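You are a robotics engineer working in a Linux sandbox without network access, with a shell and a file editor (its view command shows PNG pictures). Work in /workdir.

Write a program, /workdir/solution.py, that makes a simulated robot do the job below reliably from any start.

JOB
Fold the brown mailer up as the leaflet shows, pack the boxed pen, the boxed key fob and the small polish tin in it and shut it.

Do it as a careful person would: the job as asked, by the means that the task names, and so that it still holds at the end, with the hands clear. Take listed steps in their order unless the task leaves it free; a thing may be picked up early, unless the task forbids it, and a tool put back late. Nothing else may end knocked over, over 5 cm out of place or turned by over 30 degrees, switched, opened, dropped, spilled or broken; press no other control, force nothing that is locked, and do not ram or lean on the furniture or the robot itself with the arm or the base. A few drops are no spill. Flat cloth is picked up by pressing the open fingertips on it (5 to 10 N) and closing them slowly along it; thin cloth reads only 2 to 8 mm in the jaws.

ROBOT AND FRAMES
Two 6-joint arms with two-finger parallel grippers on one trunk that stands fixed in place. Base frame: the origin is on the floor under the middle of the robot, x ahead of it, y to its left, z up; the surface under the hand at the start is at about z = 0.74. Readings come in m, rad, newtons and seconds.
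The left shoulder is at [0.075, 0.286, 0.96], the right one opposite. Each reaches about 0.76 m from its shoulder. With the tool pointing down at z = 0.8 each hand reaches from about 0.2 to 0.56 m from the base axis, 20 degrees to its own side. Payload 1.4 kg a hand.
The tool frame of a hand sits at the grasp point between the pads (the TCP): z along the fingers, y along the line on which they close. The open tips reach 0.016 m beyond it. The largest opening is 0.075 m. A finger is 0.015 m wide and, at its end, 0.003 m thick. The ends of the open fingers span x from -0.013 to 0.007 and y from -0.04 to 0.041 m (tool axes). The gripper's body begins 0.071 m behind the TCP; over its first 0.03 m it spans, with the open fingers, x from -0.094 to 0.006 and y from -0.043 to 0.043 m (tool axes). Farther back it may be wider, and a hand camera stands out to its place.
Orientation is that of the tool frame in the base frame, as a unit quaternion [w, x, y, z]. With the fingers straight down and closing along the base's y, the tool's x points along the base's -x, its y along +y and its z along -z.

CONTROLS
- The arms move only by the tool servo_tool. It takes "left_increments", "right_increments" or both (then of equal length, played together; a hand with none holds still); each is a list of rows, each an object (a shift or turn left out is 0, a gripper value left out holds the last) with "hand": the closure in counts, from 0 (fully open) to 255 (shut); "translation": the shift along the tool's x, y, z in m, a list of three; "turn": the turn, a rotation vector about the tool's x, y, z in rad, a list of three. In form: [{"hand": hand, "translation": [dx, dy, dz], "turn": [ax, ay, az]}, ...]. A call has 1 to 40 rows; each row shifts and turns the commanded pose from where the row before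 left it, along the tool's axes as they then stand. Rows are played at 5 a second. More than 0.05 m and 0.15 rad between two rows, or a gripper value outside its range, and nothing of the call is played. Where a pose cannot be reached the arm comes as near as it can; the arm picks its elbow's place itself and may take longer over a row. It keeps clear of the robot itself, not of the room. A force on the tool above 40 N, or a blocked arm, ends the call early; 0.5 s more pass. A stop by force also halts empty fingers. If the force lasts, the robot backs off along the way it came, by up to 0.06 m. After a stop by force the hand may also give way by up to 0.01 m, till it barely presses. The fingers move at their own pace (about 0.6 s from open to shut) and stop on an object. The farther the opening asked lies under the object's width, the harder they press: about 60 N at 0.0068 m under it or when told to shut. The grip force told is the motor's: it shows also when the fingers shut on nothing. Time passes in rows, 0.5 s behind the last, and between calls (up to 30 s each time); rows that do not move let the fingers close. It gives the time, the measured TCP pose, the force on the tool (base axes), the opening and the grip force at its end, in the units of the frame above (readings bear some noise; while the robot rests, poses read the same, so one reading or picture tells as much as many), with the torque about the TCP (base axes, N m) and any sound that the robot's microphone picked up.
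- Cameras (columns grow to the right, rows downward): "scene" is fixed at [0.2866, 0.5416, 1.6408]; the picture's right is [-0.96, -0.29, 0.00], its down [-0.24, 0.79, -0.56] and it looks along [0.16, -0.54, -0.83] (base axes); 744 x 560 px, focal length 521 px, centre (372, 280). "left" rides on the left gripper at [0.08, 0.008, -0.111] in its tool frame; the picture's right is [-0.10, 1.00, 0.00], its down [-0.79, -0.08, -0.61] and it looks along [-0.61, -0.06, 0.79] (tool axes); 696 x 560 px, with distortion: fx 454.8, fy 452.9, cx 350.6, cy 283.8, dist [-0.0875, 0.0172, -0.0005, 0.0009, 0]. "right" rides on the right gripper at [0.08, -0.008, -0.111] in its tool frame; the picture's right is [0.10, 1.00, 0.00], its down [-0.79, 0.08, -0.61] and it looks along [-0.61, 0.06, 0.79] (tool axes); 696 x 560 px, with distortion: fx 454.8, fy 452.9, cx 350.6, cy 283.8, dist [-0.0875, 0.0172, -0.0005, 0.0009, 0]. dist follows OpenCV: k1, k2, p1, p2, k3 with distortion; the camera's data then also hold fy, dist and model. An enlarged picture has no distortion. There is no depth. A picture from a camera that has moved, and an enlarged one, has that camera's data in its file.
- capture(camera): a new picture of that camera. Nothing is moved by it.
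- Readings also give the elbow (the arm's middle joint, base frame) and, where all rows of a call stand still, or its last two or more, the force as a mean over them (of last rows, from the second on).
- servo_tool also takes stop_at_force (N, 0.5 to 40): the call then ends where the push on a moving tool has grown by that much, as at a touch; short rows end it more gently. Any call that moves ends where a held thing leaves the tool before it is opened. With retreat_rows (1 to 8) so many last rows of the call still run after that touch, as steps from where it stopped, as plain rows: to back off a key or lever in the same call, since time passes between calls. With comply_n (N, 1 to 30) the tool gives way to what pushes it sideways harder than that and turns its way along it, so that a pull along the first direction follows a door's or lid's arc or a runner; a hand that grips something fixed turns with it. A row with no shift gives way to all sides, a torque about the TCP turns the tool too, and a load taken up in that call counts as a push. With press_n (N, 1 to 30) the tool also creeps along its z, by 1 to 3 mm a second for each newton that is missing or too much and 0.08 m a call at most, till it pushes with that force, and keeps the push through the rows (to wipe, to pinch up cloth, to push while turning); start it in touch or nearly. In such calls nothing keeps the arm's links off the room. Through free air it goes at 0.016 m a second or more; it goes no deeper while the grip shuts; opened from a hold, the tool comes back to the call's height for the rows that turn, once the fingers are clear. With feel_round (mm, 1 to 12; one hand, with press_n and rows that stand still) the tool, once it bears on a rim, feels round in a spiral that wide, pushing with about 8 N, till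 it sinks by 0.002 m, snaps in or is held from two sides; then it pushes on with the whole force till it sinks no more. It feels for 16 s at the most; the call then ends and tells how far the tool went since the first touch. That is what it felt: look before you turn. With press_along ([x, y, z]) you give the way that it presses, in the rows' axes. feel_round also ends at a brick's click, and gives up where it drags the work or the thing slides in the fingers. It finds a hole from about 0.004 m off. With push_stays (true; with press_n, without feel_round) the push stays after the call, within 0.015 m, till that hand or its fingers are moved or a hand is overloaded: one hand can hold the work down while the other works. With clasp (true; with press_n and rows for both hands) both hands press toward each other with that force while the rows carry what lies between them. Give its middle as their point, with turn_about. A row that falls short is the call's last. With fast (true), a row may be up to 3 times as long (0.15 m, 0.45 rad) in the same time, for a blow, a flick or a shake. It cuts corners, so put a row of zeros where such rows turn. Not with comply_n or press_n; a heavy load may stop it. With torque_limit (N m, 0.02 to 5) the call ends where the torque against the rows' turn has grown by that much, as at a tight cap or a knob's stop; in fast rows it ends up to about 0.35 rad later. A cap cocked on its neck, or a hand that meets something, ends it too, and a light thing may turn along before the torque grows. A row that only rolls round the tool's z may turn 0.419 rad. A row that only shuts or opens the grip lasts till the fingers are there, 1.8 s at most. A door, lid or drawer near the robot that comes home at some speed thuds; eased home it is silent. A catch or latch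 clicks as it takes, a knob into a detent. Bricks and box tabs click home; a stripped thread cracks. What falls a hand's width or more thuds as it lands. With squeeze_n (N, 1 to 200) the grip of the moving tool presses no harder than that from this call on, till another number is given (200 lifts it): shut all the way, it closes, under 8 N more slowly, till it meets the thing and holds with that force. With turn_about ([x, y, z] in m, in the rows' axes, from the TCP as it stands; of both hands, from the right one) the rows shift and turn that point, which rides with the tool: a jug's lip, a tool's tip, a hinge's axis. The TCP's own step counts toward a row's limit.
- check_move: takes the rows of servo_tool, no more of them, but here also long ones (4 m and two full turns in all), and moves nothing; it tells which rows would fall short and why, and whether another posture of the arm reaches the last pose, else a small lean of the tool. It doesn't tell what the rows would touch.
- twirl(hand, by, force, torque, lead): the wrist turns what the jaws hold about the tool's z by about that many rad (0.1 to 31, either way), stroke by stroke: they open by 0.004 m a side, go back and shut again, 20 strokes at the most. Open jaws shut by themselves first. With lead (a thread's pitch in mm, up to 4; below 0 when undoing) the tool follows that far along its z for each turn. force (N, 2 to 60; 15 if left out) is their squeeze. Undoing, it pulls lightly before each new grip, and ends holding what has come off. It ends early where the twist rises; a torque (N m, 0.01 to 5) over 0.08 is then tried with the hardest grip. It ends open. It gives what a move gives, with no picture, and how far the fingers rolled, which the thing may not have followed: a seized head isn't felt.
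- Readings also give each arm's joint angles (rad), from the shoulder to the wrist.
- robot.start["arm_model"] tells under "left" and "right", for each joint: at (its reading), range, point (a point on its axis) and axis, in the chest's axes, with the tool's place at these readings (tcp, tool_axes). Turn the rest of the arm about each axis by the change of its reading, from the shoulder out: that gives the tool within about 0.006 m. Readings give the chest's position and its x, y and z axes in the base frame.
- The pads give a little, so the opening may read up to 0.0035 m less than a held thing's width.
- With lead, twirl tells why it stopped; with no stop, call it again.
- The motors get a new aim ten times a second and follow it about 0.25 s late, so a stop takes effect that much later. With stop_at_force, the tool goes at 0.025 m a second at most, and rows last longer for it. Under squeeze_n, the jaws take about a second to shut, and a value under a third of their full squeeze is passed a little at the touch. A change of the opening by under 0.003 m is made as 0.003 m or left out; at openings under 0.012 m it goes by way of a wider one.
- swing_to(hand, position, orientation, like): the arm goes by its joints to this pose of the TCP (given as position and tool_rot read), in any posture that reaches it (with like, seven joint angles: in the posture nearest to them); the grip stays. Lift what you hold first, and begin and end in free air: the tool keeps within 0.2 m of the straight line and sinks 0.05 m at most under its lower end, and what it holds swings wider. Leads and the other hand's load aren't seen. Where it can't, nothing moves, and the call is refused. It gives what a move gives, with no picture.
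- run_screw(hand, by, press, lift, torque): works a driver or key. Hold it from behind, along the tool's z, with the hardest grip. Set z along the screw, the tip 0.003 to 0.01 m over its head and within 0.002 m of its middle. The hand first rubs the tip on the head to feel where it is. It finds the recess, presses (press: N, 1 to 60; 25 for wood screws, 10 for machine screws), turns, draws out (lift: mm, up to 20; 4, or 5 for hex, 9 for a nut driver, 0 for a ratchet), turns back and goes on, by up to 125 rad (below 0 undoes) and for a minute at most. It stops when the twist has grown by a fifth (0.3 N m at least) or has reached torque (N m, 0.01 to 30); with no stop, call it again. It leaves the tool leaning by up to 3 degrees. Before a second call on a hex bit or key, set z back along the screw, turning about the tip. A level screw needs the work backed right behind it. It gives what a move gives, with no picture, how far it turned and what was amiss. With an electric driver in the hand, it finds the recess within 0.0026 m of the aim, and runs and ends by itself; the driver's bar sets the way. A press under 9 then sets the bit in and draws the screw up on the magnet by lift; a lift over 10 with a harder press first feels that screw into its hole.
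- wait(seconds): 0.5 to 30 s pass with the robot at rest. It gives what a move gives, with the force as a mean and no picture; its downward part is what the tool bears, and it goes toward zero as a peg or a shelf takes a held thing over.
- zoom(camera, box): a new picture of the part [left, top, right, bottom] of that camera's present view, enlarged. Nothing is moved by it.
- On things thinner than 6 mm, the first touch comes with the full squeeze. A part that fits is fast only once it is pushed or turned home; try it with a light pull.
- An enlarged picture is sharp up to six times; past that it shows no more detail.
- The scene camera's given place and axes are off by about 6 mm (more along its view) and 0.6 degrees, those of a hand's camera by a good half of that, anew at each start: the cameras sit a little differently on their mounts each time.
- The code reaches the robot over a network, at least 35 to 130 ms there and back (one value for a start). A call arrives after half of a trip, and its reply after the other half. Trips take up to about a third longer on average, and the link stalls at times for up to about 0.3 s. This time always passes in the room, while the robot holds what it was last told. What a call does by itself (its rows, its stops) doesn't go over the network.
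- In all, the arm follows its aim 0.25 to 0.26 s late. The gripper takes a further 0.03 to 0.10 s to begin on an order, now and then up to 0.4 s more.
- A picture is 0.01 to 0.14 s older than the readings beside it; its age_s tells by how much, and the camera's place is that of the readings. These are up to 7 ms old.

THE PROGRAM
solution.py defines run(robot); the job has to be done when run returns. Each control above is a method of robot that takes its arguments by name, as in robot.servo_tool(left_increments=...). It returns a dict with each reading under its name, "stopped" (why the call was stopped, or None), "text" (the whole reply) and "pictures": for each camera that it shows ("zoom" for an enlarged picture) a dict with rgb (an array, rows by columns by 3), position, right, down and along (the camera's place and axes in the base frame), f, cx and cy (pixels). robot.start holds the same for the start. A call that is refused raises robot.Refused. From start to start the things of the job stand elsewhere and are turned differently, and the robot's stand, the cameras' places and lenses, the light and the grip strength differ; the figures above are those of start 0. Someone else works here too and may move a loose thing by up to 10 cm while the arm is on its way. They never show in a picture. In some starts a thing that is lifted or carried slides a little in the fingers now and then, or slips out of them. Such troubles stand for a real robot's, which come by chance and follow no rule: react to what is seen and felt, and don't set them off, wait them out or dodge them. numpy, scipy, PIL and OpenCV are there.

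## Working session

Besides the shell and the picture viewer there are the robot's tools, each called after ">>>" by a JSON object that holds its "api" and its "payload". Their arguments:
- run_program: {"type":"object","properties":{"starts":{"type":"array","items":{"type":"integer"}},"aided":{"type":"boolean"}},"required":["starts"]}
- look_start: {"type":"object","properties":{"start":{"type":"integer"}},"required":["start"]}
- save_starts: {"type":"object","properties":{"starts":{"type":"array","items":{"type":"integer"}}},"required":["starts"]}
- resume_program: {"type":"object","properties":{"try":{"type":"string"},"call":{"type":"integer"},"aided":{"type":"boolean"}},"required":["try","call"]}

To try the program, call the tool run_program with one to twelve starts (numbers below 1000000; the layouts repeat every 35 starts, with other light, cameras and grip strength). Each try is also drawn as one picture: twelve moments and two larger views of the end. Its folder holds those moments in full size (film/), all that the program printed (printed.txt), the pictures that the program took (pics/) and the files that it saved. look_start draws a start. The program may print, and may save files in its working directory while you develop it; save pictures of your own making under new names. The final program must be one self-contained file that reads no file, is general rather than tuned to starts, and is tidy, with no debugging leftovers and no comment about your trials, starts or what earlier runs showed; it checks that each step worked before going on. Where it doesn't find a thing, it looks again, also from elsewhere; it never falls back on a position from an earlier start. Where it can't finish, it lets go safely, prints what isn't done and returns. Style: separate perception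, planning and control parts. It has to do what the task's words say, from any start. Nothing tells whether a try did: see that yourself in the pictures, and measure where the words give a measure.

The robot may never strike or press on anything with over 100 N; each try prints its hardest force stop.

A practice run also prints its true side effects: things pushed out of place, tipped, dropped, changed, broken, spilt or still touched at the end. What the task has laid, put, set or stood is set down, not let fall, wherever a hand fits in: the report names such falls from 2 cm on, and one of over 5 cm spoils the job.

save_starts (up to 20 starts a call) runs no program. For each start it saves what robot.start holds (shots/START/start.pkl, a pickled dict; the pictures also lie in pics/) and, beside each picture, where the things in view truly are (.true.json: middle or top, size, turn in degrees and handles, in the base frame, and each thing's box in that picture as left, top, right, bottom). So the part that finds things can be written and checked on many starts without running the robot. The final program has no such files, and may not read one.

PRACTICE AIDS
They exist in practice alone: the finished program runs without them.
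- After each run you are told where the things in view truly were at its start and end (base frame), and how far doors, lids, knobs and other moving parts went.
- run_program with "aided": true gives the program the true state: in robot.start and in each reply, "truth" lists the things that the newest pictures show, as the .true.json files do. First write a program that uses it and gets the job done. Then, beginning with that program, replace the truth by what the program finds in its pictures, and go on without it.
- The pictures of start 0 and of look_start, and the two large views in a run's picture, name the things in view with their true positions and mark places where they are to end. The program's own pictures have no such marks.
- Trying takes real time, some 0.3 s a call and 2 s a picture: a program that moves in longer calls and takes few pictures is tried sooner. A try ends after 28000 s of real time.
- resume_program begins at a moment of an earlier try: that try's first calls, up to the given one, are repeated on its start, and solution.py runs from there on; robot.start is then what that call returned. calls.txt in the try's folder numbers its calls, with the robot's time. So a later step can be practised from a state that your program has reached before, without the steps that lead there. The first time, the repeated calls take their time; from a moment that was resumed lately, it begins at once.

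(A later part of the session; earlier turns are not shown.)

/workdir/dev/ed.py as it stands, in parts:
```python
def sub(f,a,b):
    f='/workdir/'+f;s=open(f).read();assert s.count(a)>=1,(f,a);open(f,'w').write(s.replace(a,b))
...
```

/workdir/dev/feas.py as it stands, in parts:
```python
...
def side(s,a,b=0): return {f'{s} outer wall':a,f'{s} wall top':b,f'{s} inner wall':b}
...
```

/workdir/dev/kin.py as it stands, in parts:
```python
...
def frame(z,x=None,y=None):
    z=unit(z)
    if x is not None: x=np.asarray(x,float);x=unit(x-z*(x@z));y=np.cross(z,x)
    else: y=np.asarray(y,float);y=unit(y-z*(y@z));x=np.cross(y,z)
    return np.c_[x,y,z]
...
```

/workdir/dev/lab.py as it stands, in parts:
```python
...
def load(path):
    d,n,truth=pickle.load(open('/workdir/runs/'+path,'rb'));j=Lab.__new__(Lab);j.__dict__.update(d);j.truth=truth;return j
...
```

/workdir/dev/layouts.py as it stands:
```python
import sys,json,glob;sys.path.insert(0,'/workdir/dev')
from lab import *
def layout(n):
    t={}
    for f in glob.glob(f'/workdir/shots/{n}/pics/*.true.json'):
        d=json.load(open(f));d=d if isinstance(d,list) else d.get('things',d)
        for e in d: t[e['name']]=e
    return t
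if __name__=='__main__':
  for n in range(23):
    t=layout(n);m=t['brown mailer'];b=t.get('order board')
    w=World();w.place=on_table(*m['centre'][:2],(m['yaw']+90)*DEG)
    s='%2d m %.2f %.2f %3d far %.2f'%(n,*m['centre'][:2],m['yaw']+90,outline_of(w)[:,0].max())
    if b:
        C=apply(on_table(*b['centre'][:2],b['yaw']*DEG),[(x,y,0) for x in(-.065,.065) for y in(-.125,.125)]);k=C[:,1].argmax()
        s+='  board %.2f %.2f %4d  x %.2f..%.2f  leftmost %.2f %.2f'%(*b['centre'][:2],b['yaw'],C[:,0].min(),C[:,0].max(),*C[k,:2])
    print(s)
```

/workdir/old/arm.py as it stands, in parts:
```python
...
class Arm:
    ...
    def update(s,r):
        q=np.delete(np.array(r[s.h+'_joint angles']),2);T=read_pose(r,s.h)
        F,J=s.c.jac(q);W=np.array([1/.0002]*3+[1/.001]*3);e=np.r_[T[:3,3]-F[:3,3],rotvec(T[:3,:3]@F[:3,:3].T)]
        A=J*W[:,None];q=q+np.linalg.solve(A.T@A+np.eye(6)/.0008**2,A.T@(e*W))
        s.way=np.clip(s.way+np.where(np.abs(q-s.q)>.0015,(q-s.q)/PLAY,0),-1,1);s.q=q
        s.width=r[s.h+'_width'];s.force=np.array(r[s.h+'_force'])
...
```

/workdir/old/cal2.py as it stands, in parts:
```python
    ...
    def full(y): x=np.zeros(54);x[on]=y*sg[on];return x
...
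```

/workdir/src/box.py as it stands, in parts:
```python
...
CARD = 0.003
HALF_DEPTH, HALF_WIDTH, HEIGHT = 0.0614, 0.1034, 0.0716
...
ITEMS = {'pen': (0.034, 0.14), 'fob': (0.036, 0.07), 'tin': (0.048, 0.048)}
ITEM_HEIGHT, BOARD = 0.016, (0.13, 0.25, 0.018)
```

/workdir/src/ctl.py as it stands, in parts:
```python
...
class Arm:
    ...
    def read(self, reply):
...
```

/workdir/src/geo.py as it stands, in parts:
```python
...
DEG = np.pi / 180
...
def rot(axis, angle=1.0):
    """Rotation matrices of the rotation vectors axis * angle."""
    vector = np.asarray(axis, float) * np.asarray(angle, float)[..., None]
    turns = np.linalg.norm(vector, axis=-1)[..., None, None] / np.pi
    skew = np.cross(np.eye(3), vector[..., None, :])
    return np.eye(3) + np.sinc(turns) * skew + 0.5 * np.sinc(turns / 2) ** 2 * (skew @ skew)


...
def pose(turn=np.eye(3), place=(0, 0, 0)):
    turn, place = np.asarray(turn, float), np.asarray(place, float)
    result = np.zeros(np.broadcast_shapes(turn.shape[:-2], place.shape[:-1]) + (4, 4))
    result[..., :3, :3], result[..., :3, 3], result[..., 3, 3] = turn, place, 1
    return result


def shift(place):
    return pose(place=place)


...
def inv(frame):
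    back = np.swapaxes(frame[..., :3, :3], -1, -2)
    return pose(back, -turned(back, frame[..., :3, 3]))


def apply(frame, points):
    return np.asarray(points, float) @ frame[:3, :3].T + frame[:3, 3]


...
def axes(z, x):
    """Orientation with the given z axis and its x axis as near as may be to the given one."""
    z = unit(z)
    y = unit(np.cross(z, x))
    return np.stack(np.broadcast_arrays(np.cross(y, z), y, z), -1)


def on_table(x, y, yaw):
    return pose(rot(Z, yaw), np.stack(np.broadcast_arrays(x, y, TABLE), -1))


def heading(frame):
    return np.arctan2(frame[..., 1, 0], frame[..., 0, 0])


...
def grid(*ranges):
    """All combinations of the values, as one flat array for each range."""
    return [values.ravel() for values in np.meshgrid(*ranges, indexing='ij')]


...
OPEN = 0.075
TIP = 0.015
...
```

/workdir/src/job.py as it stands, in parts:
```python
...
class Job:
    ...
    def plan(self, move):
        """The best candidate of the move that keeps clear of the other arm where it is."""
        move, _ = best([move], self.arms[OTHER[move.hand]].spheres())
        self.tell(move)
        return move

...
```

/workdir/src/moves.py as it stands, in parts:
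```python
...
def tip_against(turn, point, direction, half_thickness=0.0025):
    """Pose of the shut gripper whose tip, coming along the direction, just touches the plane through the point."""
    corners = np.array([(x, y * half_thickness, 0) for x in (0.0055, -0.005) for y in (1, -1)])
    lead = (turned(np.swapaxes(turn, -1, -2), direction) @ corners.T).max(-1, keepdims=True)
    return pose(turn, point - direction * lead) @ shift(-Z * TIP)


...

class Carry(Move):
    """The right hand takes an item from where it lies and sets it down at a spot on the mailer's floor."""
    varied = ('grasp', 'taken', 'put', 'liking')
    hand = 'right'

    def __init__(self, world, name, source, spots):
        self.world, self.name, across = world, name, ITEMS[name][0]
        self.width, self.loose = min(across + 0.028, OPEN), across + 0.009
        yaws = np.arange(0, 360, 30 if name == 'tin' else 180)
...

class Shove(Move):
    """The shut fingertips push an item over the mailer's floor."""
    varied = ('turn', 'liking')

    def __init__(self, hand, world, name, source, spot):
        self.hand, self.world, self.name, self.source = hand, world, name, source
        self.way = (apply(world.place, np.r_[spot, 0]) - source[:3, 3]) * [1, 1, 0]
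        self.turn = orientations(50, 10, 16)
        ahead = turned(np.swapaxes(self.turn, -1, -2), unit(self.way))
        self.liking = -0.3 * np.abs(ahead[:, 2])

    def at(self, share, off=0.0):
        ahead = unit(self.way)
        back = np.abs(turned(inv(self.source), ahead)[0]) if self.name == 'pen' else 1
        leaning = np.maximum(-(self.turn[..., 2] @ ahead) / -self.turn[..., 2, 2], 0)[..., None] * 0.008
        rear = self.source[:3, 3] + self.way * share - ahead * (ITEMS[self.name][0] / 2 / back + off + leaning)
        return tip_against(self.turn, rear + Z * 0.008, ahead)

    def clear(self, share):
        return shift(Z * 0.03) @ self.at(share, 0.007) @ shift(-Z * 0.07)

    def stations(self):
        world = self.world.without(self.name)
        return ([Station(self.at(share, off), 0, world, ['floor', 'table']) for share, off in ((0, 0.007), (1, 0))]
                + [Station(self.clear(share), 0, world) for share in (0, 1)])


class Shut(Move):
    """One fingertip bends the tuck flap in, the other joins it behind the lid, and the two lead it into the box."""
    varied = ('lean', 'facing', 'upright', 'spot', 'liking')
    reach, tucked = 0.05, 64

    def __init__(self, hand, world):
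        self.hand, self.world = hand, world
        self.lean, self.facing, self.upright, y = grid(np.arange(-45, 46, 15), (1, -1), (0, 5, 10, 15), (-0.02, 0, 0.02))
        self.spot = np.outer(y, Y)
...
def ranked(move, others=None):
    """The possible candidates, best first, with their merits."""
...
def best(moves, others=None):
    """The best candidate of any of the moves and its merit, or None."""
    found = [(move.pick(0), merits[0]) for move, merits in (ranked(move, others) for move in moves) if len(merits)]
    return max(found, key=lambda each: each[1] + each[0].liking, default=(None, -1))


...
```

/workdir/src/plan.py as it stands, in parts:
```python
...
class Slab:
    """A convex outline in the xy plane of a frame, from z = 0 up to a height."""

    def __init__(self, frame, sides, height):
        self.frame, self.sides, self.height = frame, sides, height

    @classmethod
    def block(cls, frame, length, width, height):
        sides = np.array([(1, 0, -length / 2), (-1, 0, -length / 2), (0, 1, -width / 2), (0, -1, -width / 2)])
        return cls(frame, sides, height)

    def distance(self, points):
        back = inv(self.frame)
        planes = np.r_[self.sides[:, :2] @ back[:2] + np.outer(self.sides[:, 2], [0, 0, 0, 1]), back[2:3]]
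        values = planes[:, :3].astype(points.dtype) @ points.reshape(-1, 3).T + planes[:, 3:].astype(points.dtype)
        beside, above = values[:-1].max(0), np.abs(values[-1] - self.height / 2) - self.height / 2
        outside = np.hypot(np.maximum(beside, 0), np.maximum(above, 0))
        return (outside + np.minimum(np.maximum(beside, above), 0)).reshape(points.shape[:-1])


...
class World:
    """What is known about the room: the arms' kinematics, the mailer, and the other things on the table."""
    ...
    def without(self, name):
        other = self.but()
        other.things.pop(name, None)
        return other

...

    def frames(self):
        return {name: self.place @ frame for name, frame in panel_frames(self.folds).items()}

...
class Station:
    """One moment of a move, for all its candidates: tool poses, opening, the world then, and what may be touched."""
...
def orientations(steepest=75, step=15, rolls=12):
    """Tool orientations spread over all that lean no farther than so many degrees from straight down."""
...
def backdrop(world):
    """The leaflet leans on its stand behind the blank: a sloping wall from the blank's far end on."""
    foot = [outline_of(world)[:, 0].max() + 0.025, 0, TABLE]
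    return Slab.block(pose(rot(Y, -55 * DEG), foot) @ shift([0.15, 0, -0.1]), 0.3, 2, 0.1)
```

View /tmp/m.png

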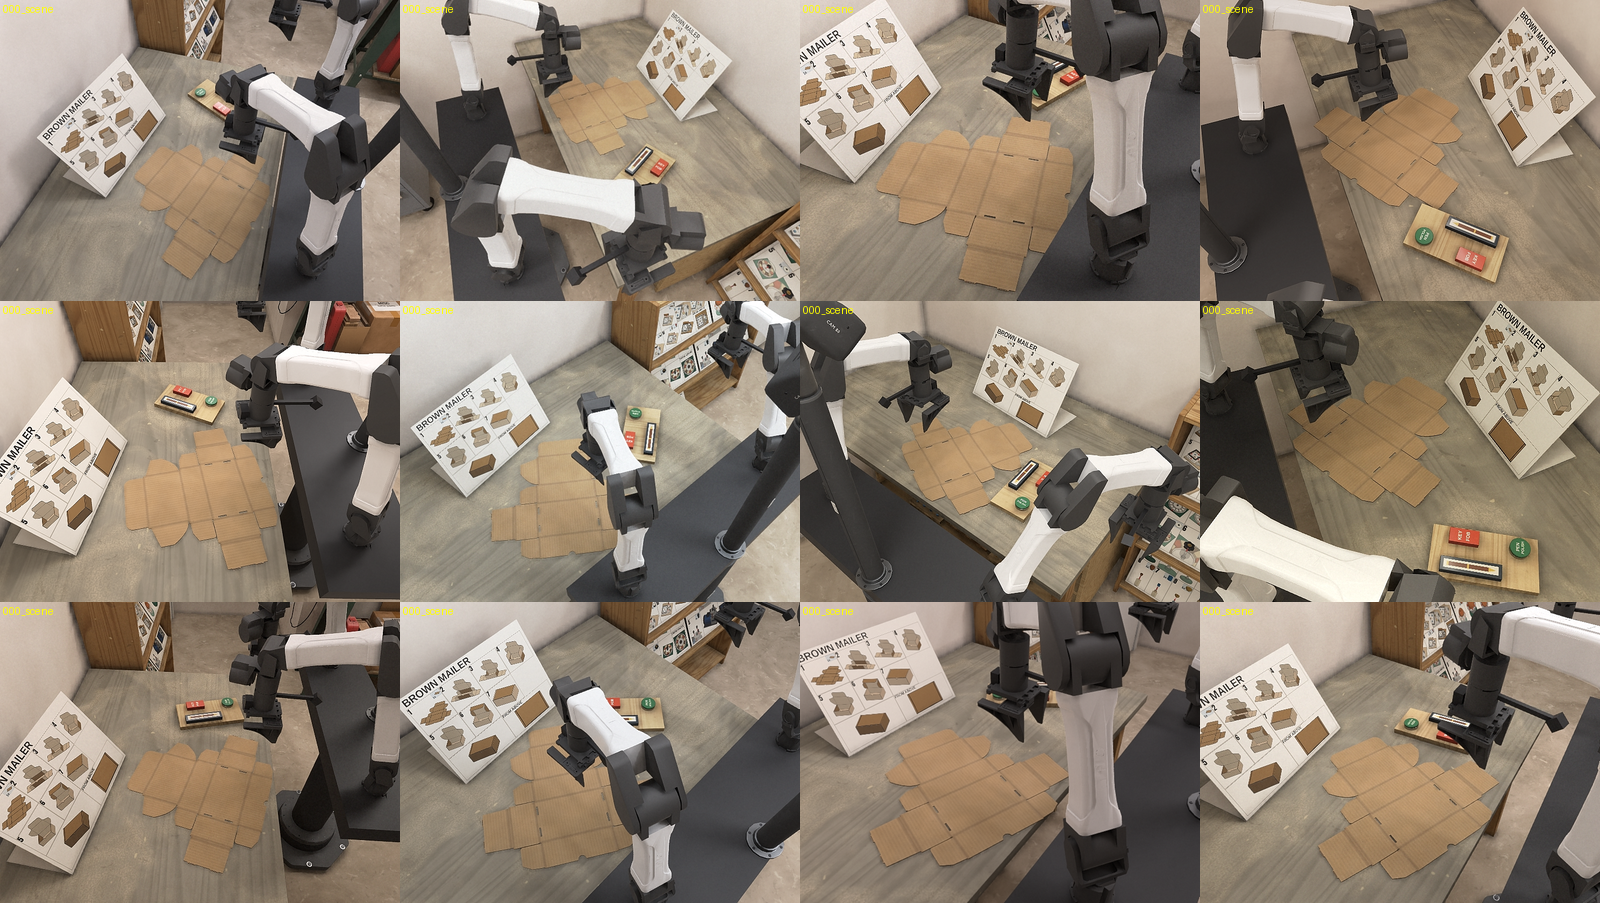

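```bash
cd /workdir && python3 - <<'EOF'
s=open('src/moves.py').read()
a=s.index('class Carry(Move):');b=s.index('class Shut(')
s=s[:a]+'''PITCHES = np.arange(-52.5, 53, 7.5)


def grasp_on_item(pitch):
    """Pose of the tool in the frame of the item that it holds across."""
    turn = rot(X, pitch * DEG) @ axes(-Z, Y)
    return pose(turn, np.multiply.outer(0.003 + 0.005 * np.abs(turn[..., 2, 0]), Z)) @ shift(-Z * TIP)


class Take(Move):
    """The fingers close across an item. One that is hard to reach is taken askew and turns as they close."""
    varied = ('pitch', 'tools', 'liking')

    def __init__(self, hand, world, name):
        self.hand, self.world, self.name, across = hand, world, name, ITEMS[name][0]
        self.width = min(across + 0.034, OPEN)
        yaws, skews = (np.arange(0, 360, 15), [0]) if name == 'tin' else ((0, 180), (-30, -15, 0, 15, 30))
        self.pitch, yaw, skew, tilt = grid(PITCHES, yaws, skews, (-14, -7, 0, 7, 14))
        raised = np.outer(np.abs(np.sin(tilt * DEG)) * (across / 2 + 0.006), Z)
        turn = rot(Z, (yaw + skew) * DEG) @ rot(Y, tilt * DEG)
        self.tools = world.things[name].frame @ pose(turn, raised) @ grasp_on_item(self.pitch)
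        self.liking = -0.002 * np.abs(self.pitch) - 0.015 * np.abs(skew) - 0.03 * np.abs(tilt)

    def above(self, height=0.05):
        return shift(Z * height) @ self.tools @ shift(-Z * height / 3)

    def stations(self):
        world = self.world.without(self.name)
        return [Station(self.tools, self.width, world, ['board', 'table', 'floor'], 0.03),
                Station(self.above(), self.width, self.world)]


def free_spots(world, name):
    """Places on the mailer's floor for an item, as x, y, turn and height, with how well each leaves room for more."""
    across, length = ITEMS[name]
    x, y, yaw = grid(np.arange(-0.02, 0.035, 0.004), np.arange(-0.048, 0.049, 0.012), np.arange(0, 360, 30))
    corners = outline_of_item(name) @ np.swapaxes(rot(Z, yaw * DEG), 1, 2) + np.c_[x, y, 0 * x + 0.01][:, None]
    inside = np.all(np.abs(corners[..., :2] - [0.004, 0]) < [0.0485, 0.081], (1, 2))
    packed = [world.things[other] for other in world.packed() if other != name]
    room = np.min([slab.distance(apply(world.place, corners)).min(1) for slab in packed] + [np.ones(len(x))], 0)
    liking = {'pen': 25 * x - 5 * np.abs(y), 'tin': 12 * np.abs(y), 'fob': np.minimum(30 * room, 0.3)}[name]
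    return np.c_[x, y, yaw, liking][inside & (room > 0.003)]


class Put(Move):
    """The hand sets the item that it holds down in the mailer."""
    varied = ('pitch', 'put', 'liking')

    def __init__(self, hand, world, name, pitches, likings=0):
        self.hand, self.world, self.name, across = hand, world.without(name), name, ITEMS[name][0]
        spots, self.width = free_spots(world, name), across + 0.008
        which, tilt, where = grid(range(len(pitches)), (-27, -18, -9, 0, 9, 18, 27), range(len(spots)))
        x, y, yaw, liking = spots[where].T
        raised = np.maximum(0.004, np.abs(np.sin(tilt * DEG)) * (across / 2 + 0.003) + 0.002)
        self.put = world.place @ pose(rot(Z, yaw * DEG) @ rot(Y, tilt * DEG), np.c_[x, y, CARD + raised])
        self.pitch = np.asarray(pitches)[which]
        self.liking = liking + np.broadcast_to(likings, len(pitches))[which] - 0.005 * np.abs(tilt)

    def at(self, height=0.0):
        """The way in leans towards the front, clear of the lid."""
        return shift(height * (Z - 0.25 * self.world.place[:3, 0])) @ self.put @ grasp_on_item(self.pitch)

    def stations(self):
        touch = ['floor', 'table'] + self.world.packed()
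        return [Station(self.at(height), self.width, self.world, touch) for height in (0, 0.03, 0.095)]


'''+s[b:]
open('src/moves.py','w').write(s)
import sys;sys.path.insert(0,'dev')
from ed import sub
sub('src/box.py',"ITEM_HEIGHT, BOARD = 0.016, (0.13, 0.25, 0.018)","""ITEM_HEIGHT, BOARD = 0.016, (0.13, 0.25, 0.018)


def outline_of_item(name, count=24):
    \"\"\"Points round the bottom of an item; its length lies along y.\"\"\"
    angles = np.arange(count) * 2 * np.pi / count
    points = np.c_[np.cos(angles), np.sin(angles), np.zeros(count)]
    if name != 'tin':
        points /= np.abs(points).max(1, keepdims=True)
    return points * np.r_[ITEMS[name], 0] / 2""")
sub('src/plan.py',"    def frames(self):","""    def packed(self):
        \"\"\"The items that lie in the mailer.\"\"\"
        middles = {name: apply(inv(self.place), slab.frame[:3, 3]) for name, slab in self.things.items() if name in ITEMS}
        return [name for name, middle in middles.items() if np.all(np.abs(middle) < [HALF_DEPTH, HALF_WIDTH, 0.04])]

    def frames(self):""")
sub('src/plan.py',"    def distance(self, points):\n        back","""    @classmethod
    def item(cls, name, frame):
        return cls(frame, ConvexHull(outline_of_item(name, 16 if name == 'tin' else 8)[:, :2]).equations, ITEM_HEIGHT)

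    def distance(self, points):
        back""")
sub('dev/layouts.py',"if __name__=='__main__':","""NAMES={'pen':'boxed pen','fob':'boxed key fob','tin':'small polish tin'}
def true_things(t):
    T={k:Slab.item(k,pose(rot(Z,t[n]['yaw']*DEG),np.array(t[n]['centre'])-[0,0,.008])) for k,n in NAMES.items() if n in t}
    return T
def layout_world(n):
    t=layout(n);m=t['brown mailer'];w=World();w.place=on_table(*m['centre'][:2],(m['yaw']+90)*DEG);w.things=true_things(t)
    ref=layout(17);R=true_things(ref);b=ref['order board'];D=w.things['pen'].frame@inv(R['pen'].frame)
    w.things['board']=Slab.block(D@on_table(*b['centre'][:2],b['yaw']*DEG),*BOARD)
    if 'tin' not in w.things: w.things['tin']=Slab.item('tin',D@R['tin'].frame)
    w.things['leaflet']=backdrop(w);return w
if __name__=='__main__':""")
EOF
cat > /tmp/t2.py <<'EOF'
import sys;sys.path.insert(0,'/workdir/dev')
from layouts import *
for n in range(23):
    w=layout_world(n);w.place=on_table(.4,.6,0);s='%2d '%n
    for k in ITEMS:
        m,me=ranked(Take('right',w,k))
        if len(me):
            R=w.things[k].frame[:3,:3].T@m.tools[0][:3,:3];s+='| %s %.2f lik %5.2f pitches %3d..%3d '%(k,me[0],m.liking[0],np.abs(m.pitch[m.liking>m.liking[0]-.12]).min(),np.abs(m.pitch).max())
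        else: s+='| %s none%26s'%(k,'')
    print(s)
EOF
python3 /tmp/t2.py
```

```text
 0 | pen 0.82 lik -0.00 pitches   0.. 52 | fob 0.82 lik -0.00 pitches   0.. 52 | tin 0.98 lik -0.04 pitches   0.. 52 
 1 | pen 0.83 lik -0.06 pitches  22.. 52 | fob 0.83 lik -0.06 pitches  30.. 52 | tin 0.96 lik -0.00 pitches   0.. 52 
 2 | pen 0.81 lik -0.00 pitches   0.. 52 | fob 0.81 lik -0.00 pitches   0.. 52 | tin 0.99 lik -0.00 pitches   0.. 52 
 3 | pen 0.79 lik -0.01 pitches   0.. 52 | fob 0.82 lik -0.00 pitches   0.. 52 | tin 0.99 lik -0.01 pitches   0.. 52 
 4 | pen 0.68 lik -0.22 pitches   0.. 52 | fob 0.81 lik -0.00 pitches   0.. 52 | tin 0.98 lik -0.06 pitches   0.. 52 
 5 | pen 0.83 lik -0.03 pitches   7.. 52 | fob 0.83 lik -0.01 pitches   0.. 52 | tin 0.99 lik -0.00 pitches   0.. 52 
 6 | pen 0.81 lik -0.00 pitches   0.. 52 | fob 0.81 lik -0.00 pitches   0.. 52 | tin 0.98 lik -0.04 pitches   0.. 52 
 7 | pen 0.82 lik -0.06 pitches  22.. 52 | fob 0.82 lik -0.04 pitches  15.. 52 | tin 0.97 lik -0.00 pitches   0.. 52 
 8 | pen 0.83 lik -0.00 pitches   0.. 52 | fob 0.83 lik -0.00 pitches   0.. 52 | tin 0.97 lik -0.04 pitches   0.. 52 
 9 | pen 0.82 lik -0.00 pitches   0.. 52 | fob 0.82 lik -0.01 pitches   0.. 52 | tin 0.96 lik -0.07 pitches  22.. 52 
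10 | pen 0.82 lik -0.06 pitches  22.. 52 | fob 0.82 lik -0.06 pitches  22.. 52 | tin 0.98 lik -0.00 pitches   0.. 52 
11 | pen 0.82 lik -0.00 pitches   0.. 52 | fob 0.82 lik -0.00 pitches   0.. 52 | tin 0.97 lik -0.03 pitches   0.. 52 
12 | pen 0.83 lik -0.03 pitches   7.. 52 | fob 0.82 lik -0.06 pitches  22.. 52 | tin 0.98 lik -0.00 pitches   0.. 52 
13 | pen 0.83 lik -0.03 pitches   7.. 52 | fob 0.83 lik -0.01 pitches   0.. 52 | tin 0.99 lik -0.00 pitches   0.. 52 
14 | pen 0.82 lik -0.00 pitches   0.. 52 | fob 0.82 lik -0.00 pitches   0.. 52 | tin 0.99 lik -0.00 pitches   0.. 52 
15 | pen 0.81 lik -0.06 pitches  22.. 52 | fob 0.82 lik -0.01 pitches   7.. 52 | tin 0.96 lik -0.09 pitches  30.. 52 
16 | pen 0.81 lik -0.03 pitches   7.. 52 | fob 0.81 lik -0.03 pitches   7.. 52 | tin 0.90 lik -0.07 pitches  30.. 52 
17 | pen 0.83 lik -0.00 pitches   0.. 52 | fob 0.83 lik -0.00 pitches   0.. 52 | tin 0.98 lik -0.01 pitches   0.. 52 
18 | pen 0.83 lik -0.01 pitches   0.. 52 | fob 0.83 lik -0.01 pitches   0.. 52 | tin 0.91 lik -0.07 pitches  30.. 52 
19 | pen 0.54 lik -0.55 pitches   7.. 52 | fob 0.86 lik -0.21 pitches   0.. 52 | tin 0.98 lik -0.06 pitches   7.. 52 
20 | pen 0.81 lik -0.00 pitches   0.. 52 | fob 0.81 lik -0.00 pitches   0.. 52 | tin 0.99 lik -0.00 pitches   0.. 52 
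21 | pen 0.80 lik -0.00 pitches   0.. 52 | fob 0.80 lik -0.00 pitches   0.. 52 | tin 0.98 lik -0.04 pitches   0.. 52 
22 | pen 0.83 lik -0.01 pitches   0.. 52 | fob 0.83 lik -0.00 pitches   0.. 52 | tin 0.95 lik -0.06 pitches  15.. 52 
```

```bash
cd /workdir && cat > /tmp/t2.py <<'EOF'
import sys;sys.path.insert(0,'/workdir/dev')
from layouts import *
from multiprocessing import Pool
j=load('079_start17/ck_flaps.pkl');F=j.world.folds
w=layout_world(1);m,me=ranked(Take('right',w.but(on_table(.4,.6,0)),'pen'));print(np.unique(m.pitch))
def cell(a):
    x,y,yaw,lid=a;w=World();w.folds.update(F);w.folds.update({'front wall':89,'back wall':89,'lid':lid});w.place=on_table(x,y,yaw*DEG);s='%.2f %.2f %3d lid %3d '%a;t=time.time()
    for k in ('pen','tin','fob'):
        m=Put('right',w,k,PITCHES);n=len(m.pitch);m,me=ranked(m)
        if not len(me): s+='| %s none'%k;break
        P=inv(w.place)@m.put[0];w.things[k]=Slab.item(k,w.place@pose(rot(Z,heading(P)),[*P[:2,3],CARD]))
        s+='| %s %.2f (%3d %3d %4d) t%2d p%3d [%3d..%3d] '%(k,me[0],*P[:2,3]*1e3,heading(P)/DEG,np.arccos(min(P[2,2],1))/DEG+.5,m.pitch[0],m.pitch.min(),m.pitch.max())
    return s+' %.1fs'%(time.time()-t)
with Pool(2) as p:
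    for s in p.imap(cell,[(x,y,a,lid) for lid in (-11,) for y in (.1,.2) for x in (.38,.45) for a in (-40,-20,0,20,40)]): print(s)
EOF
python3 /tmp/t2.py
```

```text
[-52.5 -45.  -37.5 -30.  -22.5 -15. ]
0.38 0.10 -40 lid -11 | pen 0.65 ( 27   0  180) t18 p-15 [-37..-15] | tin 0.77 (-19  47   90) t27 p-15 [-37.. -7] | fob 0.28 (-12 -35  180) t 0 p -7 [-15.. -7]  0.8s
0.38 0.10 -20 lid -11 | pen 0.78 ( 23   0  180) t18 p-15 [-37.. -7] | tin 0.77 (-20  47   90) t27 p-15 [-30..-15] | fob none 0.8s
0.38 0.10   0 lid -11 | pen 0.78 ( 24   0  180) t18 p-15 [-37.. -7] | tin 0.71 (-20  47   90) t27 p-15 [-30..-15] | fob none 0.8s
0.38 0.10  20 lid -11 | pen 0.56 ( 31   0  180) t27 p-15 [-37.. -7] | tin 0.76 (-12  47   90) t18 p-22 [-45..-22] | fob none 1.3s
0.38 0.10  40 lid -11 | pen 0.56 ( 31   0    0) t27 p-15 [-30.. -7] | tin 0.69 (-11 -48   90) t18 p-22 [-45..-22] | fob none 1.3s
0.45 0.10 -40 lid -11 | pen 0.64 ( 28   0  180) t18 p-30 [-37..-22] | tin 0.77 (-20  47   90) t27 p-15 [-37.. -7] | fob 0.27 (-12 -36  180) t 0 p-15 [-15..-15]  0.9s
0.45 0.10 -20 lid -11 | pen 0.64 ( 27   0  180) t18 p-22 [-37..-15] | tin 0.77 (-19  47   90) t27 p-15 [-37..-15] | fob 0.27 (-12 -36  180) t 0 p-15 [-15..-15]  0.7s
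0.45 0.10   0 lid -11 | pen 0.78 ( 24   0  180) t18 p-15 [-37.. -7] | tin 0.56 (-20  47   90) t18 p-22 [-30..-15] | fob none 0.4s
0.45 0.10  20 lid -11 | pen 0.56 ( 32   0  180) t27 p-15 [-37.. -7] | tin 0.76 (-12  47   90) t18 p-22 [-45..-22] | fob none 1.1s
0.45 0.10  40 lid -11 | pen 0.56 ( 32   0  180) t27 p-15 [-30.. -7] | tin 0.68 (-11 -47   90) t18 p-22 [-45..-22] | fob none 0.9s
0.38 0.20 -40 lid -11 | pen 0.40 ( 31   0  180) t18 p-37 [-37..-30] | tin 0.42 (-15  47  120) t27 p-37 [-37..-15] | fob none 0.6s
0.38 0.20 -20 lid -11 | pen 0.64 ( 27   0  180) t18 p-30 [-37..-30] | tin 0.66 (-20  36   90) t27 p-15 [-30..-15] | fob none 0.5s
0.38 0.20   0 lid -11 | pen 0.64 ( 28   0  180) t18 p-30 [-37..-22] | tin 0.69 (-20  47   90) t27 p-15 [-37..  0] | fob none 0.7s
0.38 0.20  20 lid -11 | pen 0.62 ( 27   0  180) t18 p-30 [-37..-15] | tin 0.60 (-16  47   90) t18 p-22 [-37..-15] | fob none 0.5s
0.38 0.20  40 lid -11 | pen 0.56 ( 31   0  180) t27 p-15 [-37.. -7] | tin 0.66 (-16  47   90) t18 p-22 [-37..-22] | fob none 0.8s
0.45 0.20 -40 lid -11 | pen none 0.1s
0.45 0.20 -20 lid -11 | pen 0.40 ( 31   0  180) t18 p-37 [-37..-37] | tin 0.42 (-16  47  120) t27 p-37 [-45..-30] | fob none 0.6s
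0.45 0.20   0 lid -11 | pen 0.56 ( 31   0  180) t27 p-30 [-37..-30] | tin 0.51 (-12  47  120) t27 p-37 [-45..-22] | fob none 0.7s
0.45 0.20  20 lid -11 | pen 0.56 ( 32   0  180) t27 p-30 [-37..-30] | tin 0.43 (-12  47  120) t27 p-37 [-45..-22] | fob none 0.8s
0.45 0.20  40 lid -11 | pen none 0.1s
```

```bash
cd /workdir && python3 - <<'EOF'
s=open('src/moves.py').read()
a=s.index('def free_spots(');b=s.index('class Put(')
s=s[:a]+'''def free_spots(world, name):
    """Where an item may be set down, as x, y, turn and liking: the pen at the back, the others side by side."""
    xs, ys, yaws = {'fob': (np.arange(0, 0.031, 0.005), (-0.044, -0.036, 0.036, 0.044), (0, 180)),
                    'pen': (np.arange(0.024, 0.035, 0.002), (-0.006, 0, 0.006), (0, 180)),
                    'tin': (np.arange(-0.02, 0.029, 0.004), np.arange(-0.05, 0.051, 0.01), np.arange(0, 360, 30))}[name]
    x, y, yaw = grid(xs, ys, yaws)
    outlines = apply(world.place, outline_of_item(name) + np.c_[x, y, 0 * x + 0.01][:, None])
    room = np.min([world.things[other].distance(outlines).min(1) for other in world.packed() if other != name]
                  + [np.full(len(x), 0.01)], 0)
    liking = 25 * room + {'fob': 10 * np.abs(y) - 5 * x, 'pen': 30 * x - 10 * np.abs(y), 'tin': 0}[name]
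    return np.c_[x, y, yaw, liking][room > 0.002]


'''+s[b:]
a=s.index('class Shut(')
s=s[:a]+'''class Shove(Move):
    """The shut fingertips push an item to the front of the mailer, where a hand that holds it does not fit."""
    varied = ('turn', 'liking')
    goal = -0.019

    def __init__(self, hand, world, name):
        self.hand, self.world, self.name, self.turn = hand, world.without(name), name, orientations(50, 10, 16)
        self.middle, self.ahead = apply(inv(world.place), world.things[name].frame[:3, 3]), -world.place[:3, 0]
        self.liking = -0.2 * np.abs(self.turn[..., 2] @ self.ahead)

    def at(self, x):
        """The pose that pushes the item's middle to x; a finger that leans over the item meets its upper edge."""
        leaning = np.maximum(self.turn[..., 2] @ self.ahead / self.turn[..., 2, 2], 0)[..., None] * 0.009
        rear = apply(self.world.place, [x + ITEMS[self.name][0] / 2, self.middle[1], CARD + 0.007])
        return tip_against(self.turn, rear - self.ahead * leaning, self.ahead)

    def behind(self):
        return self.at(self.middle[0] + 0.007)

    def clear(self):
        return shift(Z * 0.03) @ self.behind() @ shift(-Z * 0.07)

    def stations(self):
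        return ([Station(tools, 0, self.world, ['floor', 'table']) for tools in (self.at(self.goal), self.behind())]
                + [Station(self.clear(), 0, self.world)])


'''+s[a:]
open('src/moves.py','w').write(s)
EOF
cat > /tmp/t2.py <<'EOF'
import sys;sys.path.insert(0,'/workdir/dev')
from layouts import *
from multiprocessing import Pool
j=load('079_start17/ck_flaps.pkl');F=j.world.folds
def cell(a):
    x,y,yaw,lid=a;w=World();w.folds.update(F);w.folds.update({'front wall':89,'back wall':89,'lid':lid});w.place=on_table(x,y,yaw*DEG);s='%.2f %.2f %3d %3d'%a;t=time.time()
    for k in ('fob','pen','tin'):
        m=Put('right',w,k,PITCHES);n=len(m.pitch);m,me=ranked(m)
        if not len(me): s+='|%s none'%k;break
        P=inv(w.place)@m.put[0];w.things[k]=Slab.item(k,w.place@pose(rot(Z,heading(P)),[*P[:2,3],CARD]))
        s+='|%s %.1f %3d %3d t%2d [%d..%d]'%(k,me[0],*P[:2,3]*1e3,np.arccos(min(P[2,2],1))/DEG+.5,m.pitch.min(),m.pitch.max())
        if k=='fob':
            s+=' sh'+''.join(' %.1f'%best([Shove(h,w,k)])[1] for h in HANDS);w.things[k]=Slab.item(k,w.place@shift([Shove.goal,P[1,3],CARD]))
    return s
with Pool(2) as p:
    for s in p.imap(cell,[(x,y,a,lid) for lid in (-11,-25) for y in (.1,.17) for x in (.38,.45) for a in (-20,0,20)]): print(s)
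EOF
python3 /tmp/t2.py
```

```text
0.38 0.10 -20 -11|fob 0.8   9 -44 t 9 [-22..0] sh -1.0 -1.0|pen 0.4  31   0 t18 [-37..-7]|tin 0.8 -20  50 t27 [-45..0]
0.38 0.10   0 -11|fob 0.8  20 -44 t18 [-22..15] sh -1.0 -1.0|pen 0.4  32   0 t18 [-37..-7]|tin 0.7 -20  50 t27 [-45..0]
0.38 0.10  20 -11|fob 0.8  19 -44 t18 [-22..7] sh -1.0 -1.0|pen 0.5  34   6 t27 [-37..-7]|tin 0.7 -12  20 t 0 [-45..-22]
0.45 0.10 -20 -11|fob 0.7  10 -36 t 9 [-22..-7] sh -1.0 -1.0|pen 0.4  32   0 t18 [-37..-15]|tin 0.7 -16  50 t18 [-45..0]
0.45 0.10   0 -11|fob 0.7  20 -44 t18 [-22..7] sh -1.0 -1.0|pen 0.4  32   0 t18 [-37..-7]|tin 0.6 -20  30 t 9 [-45..0]
0.45 0.10  20 -11|fob 0.7  19 -44 t18 [-22..22] sh -1.0 -1.0|pen 0.5  34   6 t27 [-30..-7]|tin 0.7 -16  20 t 0 [-45..-22]
0.38 0.17 -20 -11|fob 0.6   4 -36 t 9 [-22..-15] sh -1.0 -1.0|pen 0.4  31   0 t18 [-37..-22]|tin 0.6 -20  49 t27 [-45..0]
0.38 0.17   0 -11|fob 0.7  20 -44 t18 [-22..0] sh -1.0 -1.0|pen 0.4  32   0 t18 [-37..-15]|tin 0.8 -20  50 t27 [-45..0]
0.38 0.17  20 -11|fob 0.7  19 -44 t18 [-22..7] sh -1.0 -1.0|pen 0.4  31   0 t18 [-37..-7]|tin 0.6 -20  30 t 9 [-45..-15]
0.45 0.17 -20 -11|fob 0.3  15 -36 t18 [-22..-22] sh -1.0 -1.0|pen 0.4  32   0 t18 [-37..-30]|tin 0.4 -16  29 t18 [-45..0]
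0.45 0.17   0 -11|fob 0.5  15 -44 t18 [-22..-15] sh -1.0 -1.0|pen 0.4  32   0 t18 [-37..-22]|tin 0.5 -20  40 t27 [-45..0]
0.45 0.17  20 -11|fob 0.5  15 -44 t18 [-22..22] sh -1.0 -1.0|pen 0.3  33   0 t27 [-37..-15]|tin 0.5 -20  30 t18 [-45..-22]
0.38 0.10 -20 -25|fob 0.8   0 -44 t 0 [-30..0] sh 0.7 0.7|pen 0.6  31   6 t27 [-37..-7]|tin 0.8 -20  50 t27 [-45..0]
0.38 0.10   0 -25|fob 0.8   0 -44 t 0 [-30..15] sh 0.4 0.6|pen 0.6  32   6 t27 [-37..0]|tin 0.8 -20  50 t27 [-45..0]
0.38 0.10  20 -25|fob 0.8   0 -44 t 0 [-30..30] sh 0.3 0.7|pen 0.6  31   5 t27 [-37..0]|tin 0.8 -20  50 t27 [-45..0]
0.45 0.10 -20 -25|fob 0.8  10 -36 t 9 [-30..-7] sh -1.0 0.5|pen 0.4  32   0 t18 [-37..-15]|tin 0.7 -16  50 t18 [-45..0]
0.45 0.10   0 -25|fob 0.8  10 -36 t 9 [-30..7] sh -1.0 0.3|pen 0.4  32   0 t18 [-37..-7]|tin 0.7 -20  50 t18 [-45..0]
0.45 0.10  20 -25|fob 0.8  19 -44 t18 [-30..22] sh -1.0 -1.0|pen 0.6  31   5 t27 [-37..0]|tin 0.8 -20  50 t27 [-45..0]
0.38 0.17 -20 -25|fob 0.5   0 -44 t 0 [-30..-15] sh 0.7 0.5|pen 0.4  31   0 t18 [-37..-22]|tin 0.8 -20  49 t27 [-45..0]
0.38 0.17   0 -25|fob 0.8  10 -36 t 9 [-30..0] sh 0.3 0.3|pen 0.4  32   0 t18 [-37..-15]|tin 0.7 -16  50 t18 [-45..0]
0.38 0.17  20 -25|fob 0.7  10 -36 t 9 [-30..7] sh -1.0 0.5|pen 0.4  31   0 t18 [-37..0]|tin 0.6 -20  50 t18 [-45..0]
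0.45 0.17 -20 -25|fob 0.6  19 -36 t18 [-30..-22] sh -1.0 -1.0|pen 0.4  32   0 t18 [-37..-30]|tin 0.5 -20  49 t27 [-45..0]
0.45 0.17   0 -25|fob 0.5   5 -36 t 9 [-30..-15] sh 0.6 -1.0|pen 0.4  32   0 t18 [-37..-22]|tin 0.5 -20  50 t27 [-45..0]
0.45 0.17  20 -25|fob 0.5  15 -44 t18 [-30..30] sh -1.0 -1.0|pen 0.3  33   0 t18 [-37..-15]|tin 0.5 -20  30 t18 [-45..-15]
```

```bash
cd /workdir && python3 - <<'EOF'
s=open('src/moves.py').read()
a=s.index('class Shove(');b=s.index('class Shut(')
open('old/shove.py','w').write(s[a:b]);s=s[:a]+s[b:]
s=s.replace("{'fob': (np.arange(0, 0.031, 0.005), (-0.044, -0.036, 0.036, 0.044), (0, 180)),","{'fob': (np.arange(-0.016, 0.031, 0.002), (-0.044, -0.036, -0.028, 0.028, 0.036, 0.044), (0, 180)),")
s=s.replace("{'fob': 10 * np.abs(y) - 5 * x, 'pen': 30 * x - 10 * np.abs(y), 'tin': 0}[name]","{'pen': 60 * x - 10 * np.abs(y), 'fob': 10 * np.abs(y), 'tin': 0}[name]")
s=s.replace("""        which, tilt, where = grid(range(len(pitches)), (-27, -18, -9, 0, 9, 18, 27), range(len(spots)))
        x, y, yaw, liking = spots[where].T
        raised = np.maximum(0.004, np.abs(np.sin(tilt * DEG)) * (across / 2 + 0.003) + 0.002)
""","""        tilts = (-20, -10, 0, 10, 20) if name == 'tin' else np.arange(-30, 31, 5)
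        which, tilt, raised, where = grid(range(len(pitches)), tilts, (0.005, 0.013), range(len(spots)))
        x, y, yaw, liking = spots[where].T
        raised = np.maximum(raised, np.abs(np.sin(tilt * DEG)) * (across / 2 + 0.003) + 0.002)
""")
s=s.replace("[which] - 0.005 * np.abs(tilt)","[which] - 0.003 * np.abs(tilt) - 15 * raised")
s=s.replace("touch = ['floor', 'table'] + self.world.packed()\n        return [Station(self.at(height), self.width, self.world, touch) for height in (0, 0.03, 0.095)]","return [Station(self.at(height), self.width, self.world, ['floor', 'table']) for height in (0, 0.03, 0.095)]")
s=s.replace("free_spots(world, name), across + 0.008","free_spots(world, name), across + 0.006")
open('src/moves.py','w').write(s)
EOF
cat > /tmp/t2.py <<'EOF'
import sys;sys.path.insert(0,'/workdir/dev')
from layouts import *
from multiprocessing import Pool
j=load('079_start17/ck_flaps.pkl');F=j.world.folds
def cell(a):
    x,y,yaw,lid=a;w=World();w.folds.update(F);w.folds.update({'front wall':89,'back wall':89,'lid':lid});w.place=on_table(x,y,yaw*DEG);s='%.2f %.2f %3d %3d'%a;t=time.time()
    for k in ('pen','fob','tin'):
        m=Put('right',w,k,PITCHES);n=len(m.pitch);m,me=ranked(m)
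        if not len(me): s+='|%s none'%k;continue
        P=inv(w.place)@m.put[0];w.things[k]=Slab.item(k,w.place@pose(rot(Z,heading(P)),[*P[:2,3],CARD]))
        s+='|%s %.1f %3d %3d %2d t%2d [%d..%d]'%(k,me[0],*P[:3,3]*1e3,np.arccos(min(P[2,2],1))/DEG+.5,m.pitch.min(),m.pitch.max())
    return s+' %.1fs'%(time.time()-t)
with Pool(2) as p:
    for s in p.imap(cell,[(x,y,a,lid) for lid in (-11,-25) for y in (.1,.17) for x in (.38,.45) for a in (-20,0,20)]): print(s)
EOF
python3 /tmp/t2.py
```

```text
0.38 0.10 -20 -11|pen 0.5  33   0 13 t25 [-45..-7]|fob 0.5 -14 -43 16 t 0 [-22..0]|tin 0.8 -20  50 14 t20 [-37..-7] 1.8s
0.38 0.10   0 -11|pen 0.5  34   0 13 t25 [-45..-7]|fob 0.3 -10 -44 16 t 5 [-15..0]|tin 0.6 -16  40  9 t10 [-37..-7] 1.9s
0.38 0.10  20 -11|pen 0.5  33   0 13 t25 [-37..-7]|fob none|tin 0.7 -16  20  8 t 0 [-37..-7] 3.5s
0.45 0.10 -20 -11|pen 0.5  33   0 13 t25 [-45..-15]|fob 0.4 -16 -43 16 t 0 [-22..-15]|tin 0.7 -20  40 14 t20 [-37..-7] 1.6s
0.45 0.10   0 -11|pen 0.5  34   0 13 t25 [-45..-7]|fob 0.3 -10 -44 16 t 5 [-15..-7]|tin 0.6 -16  40  9 t10 [-37..-7] 1.2s
0.45 0.10  20 -11|pen 0.5  33   0 13 t25 [-37..-7]|fob none|tin 0.7 -16   0  8 t 0 [-37..-22] 2.6s
0.38 0.17 -20 -11|pen 0.5  33   0 13 t25 [-45..-22]|fob 0.5 -14 -44 16 t 0 [-22..-15]|tin 0.5 -20  39 14 t20 [-37..-7] 1.2s
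0.38 0.17   0 -11|pen 0.5  34   0 13 t25 [-45..-7]|fob 0.3 -10 -44 16 t 5 [-15..-15]|tin 0.7 -20  40 14 t20 [-37..-7] 1.4s
0.38 0.17  20 -11|pen 0.5  33   0 13 t25 [-45..-7]|fob none|tin 0.7 -16  -9  8 t 0 [-37..-7] 2.1s
0.45 0.17 -20 -11|pen 0.5  33   0 13 t25 [-45..-30]|fob none|tin 0.5 -16  29 14 t20 [-37..-22] 1.4s
0.45 0.17   0 -11|pen 0.5  34   0 13 t25 [-45..-15]|fob none|tin 0.7 -16  19 16 t20 [-37..-15] 1.5s
0.45 0.17  20 -11|pen 0.5  33   0 13 t25 [-37..-7]|fob none|tin 0.7 -16  20 16 t20 [-37..-22] 1.5s
0.38 0.10 -20 -25|pen 0.5  33   0 13 t25 [-45..-7]|fob 0.4 -16 -43  8 t 5 [-45..0]|tin 0.8 -20  50 14 t20 [-37..0] 1.9s
0.38 0.10   0 -25|pen 0.5  34   0 13 t25 [-45..0]|fob 0.4 -16 -44  8 t 5 [-45..0]|tin 0.8 -20  50 14 t20 [-37..0] 2.0s
0.38 0.10  20 -25|pen 0.5  33   0 13 t25 [-45..0]|fob 0.4 -16 -43  8 t 5 [-22..7]|tin 0.8 -20  50 14 t20 [-37..0] 2.3s
0.45 0.10 -20 -25|pen 0.5  33   0 13 t25 [-45..-15]|fob 0.5 -16 -43 16 t 5 [-45..-15]|tin 0.7 -20  40 14 t20 [-37..0] 1.4s
0.45 0.10   0 -25|pen 0.5  34   0 13 t25 [-45..0]|fob 0.4 -16 -44  8 t 5 [-30..-7]|tin 0.8 -20  50 14 t20 [-37..0] 1.5s
0.45 0.10  20 -25|pen 0.5  33   0 13 t25 [-45..0]|fob 0.5 -14 -44 16 t 0 [-22..15]|tin 0.8 -20  50 14 t20 [-37..0] 1.8s
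0.38 0.17 -20 -25|pen 0.5  33   0 13 t25 [-45..-22]|fob 0.4 -16 -44  8 t 5 [-45..-15]|tin 0.5 -20  39 14 t20 [-37..0] 1.5s
0.38 0.17   0 -25|pen 0.5  34   0 13 t25 [-45..-7]|fob 0.4 -16 -44  8 t 5 [-45..-15]|tin 0.7 -20  40 14 t20 [-37..0] 1.5s
0.38 0.17  20 -25|pen 0.5  33   0 13 t25 [-45..0]|fob 0.5 -14 -44 16 t 0 [-30..-7]|tin 0.7 -16  40  9 t10 [-37..0] 1.5s
0.45 0.17 -20 -25|pen 0.5  33   0 13 t25 [-45..-30]|fob 0.3 -12 -43  8 t 0 [-45..-22]|tin 0.3 -20  39 14 t20 [-37..-30] 1.1s
0.45 0.17   0 -25|pen 0.5  34   0 13 t25 [-45..-15]|fob 0.3 -12 -44  8 t 0 [-45..-30]|tin 0.5 -16  40 14 t20 [-37..-30] 1.4s
0.45 0.17  20 -25|pen 0.5  33   0 13 t25 [-45..-7]|fob none|tin 0.6 -19 -10  9 t10 [-37..-22] 1.5s
```

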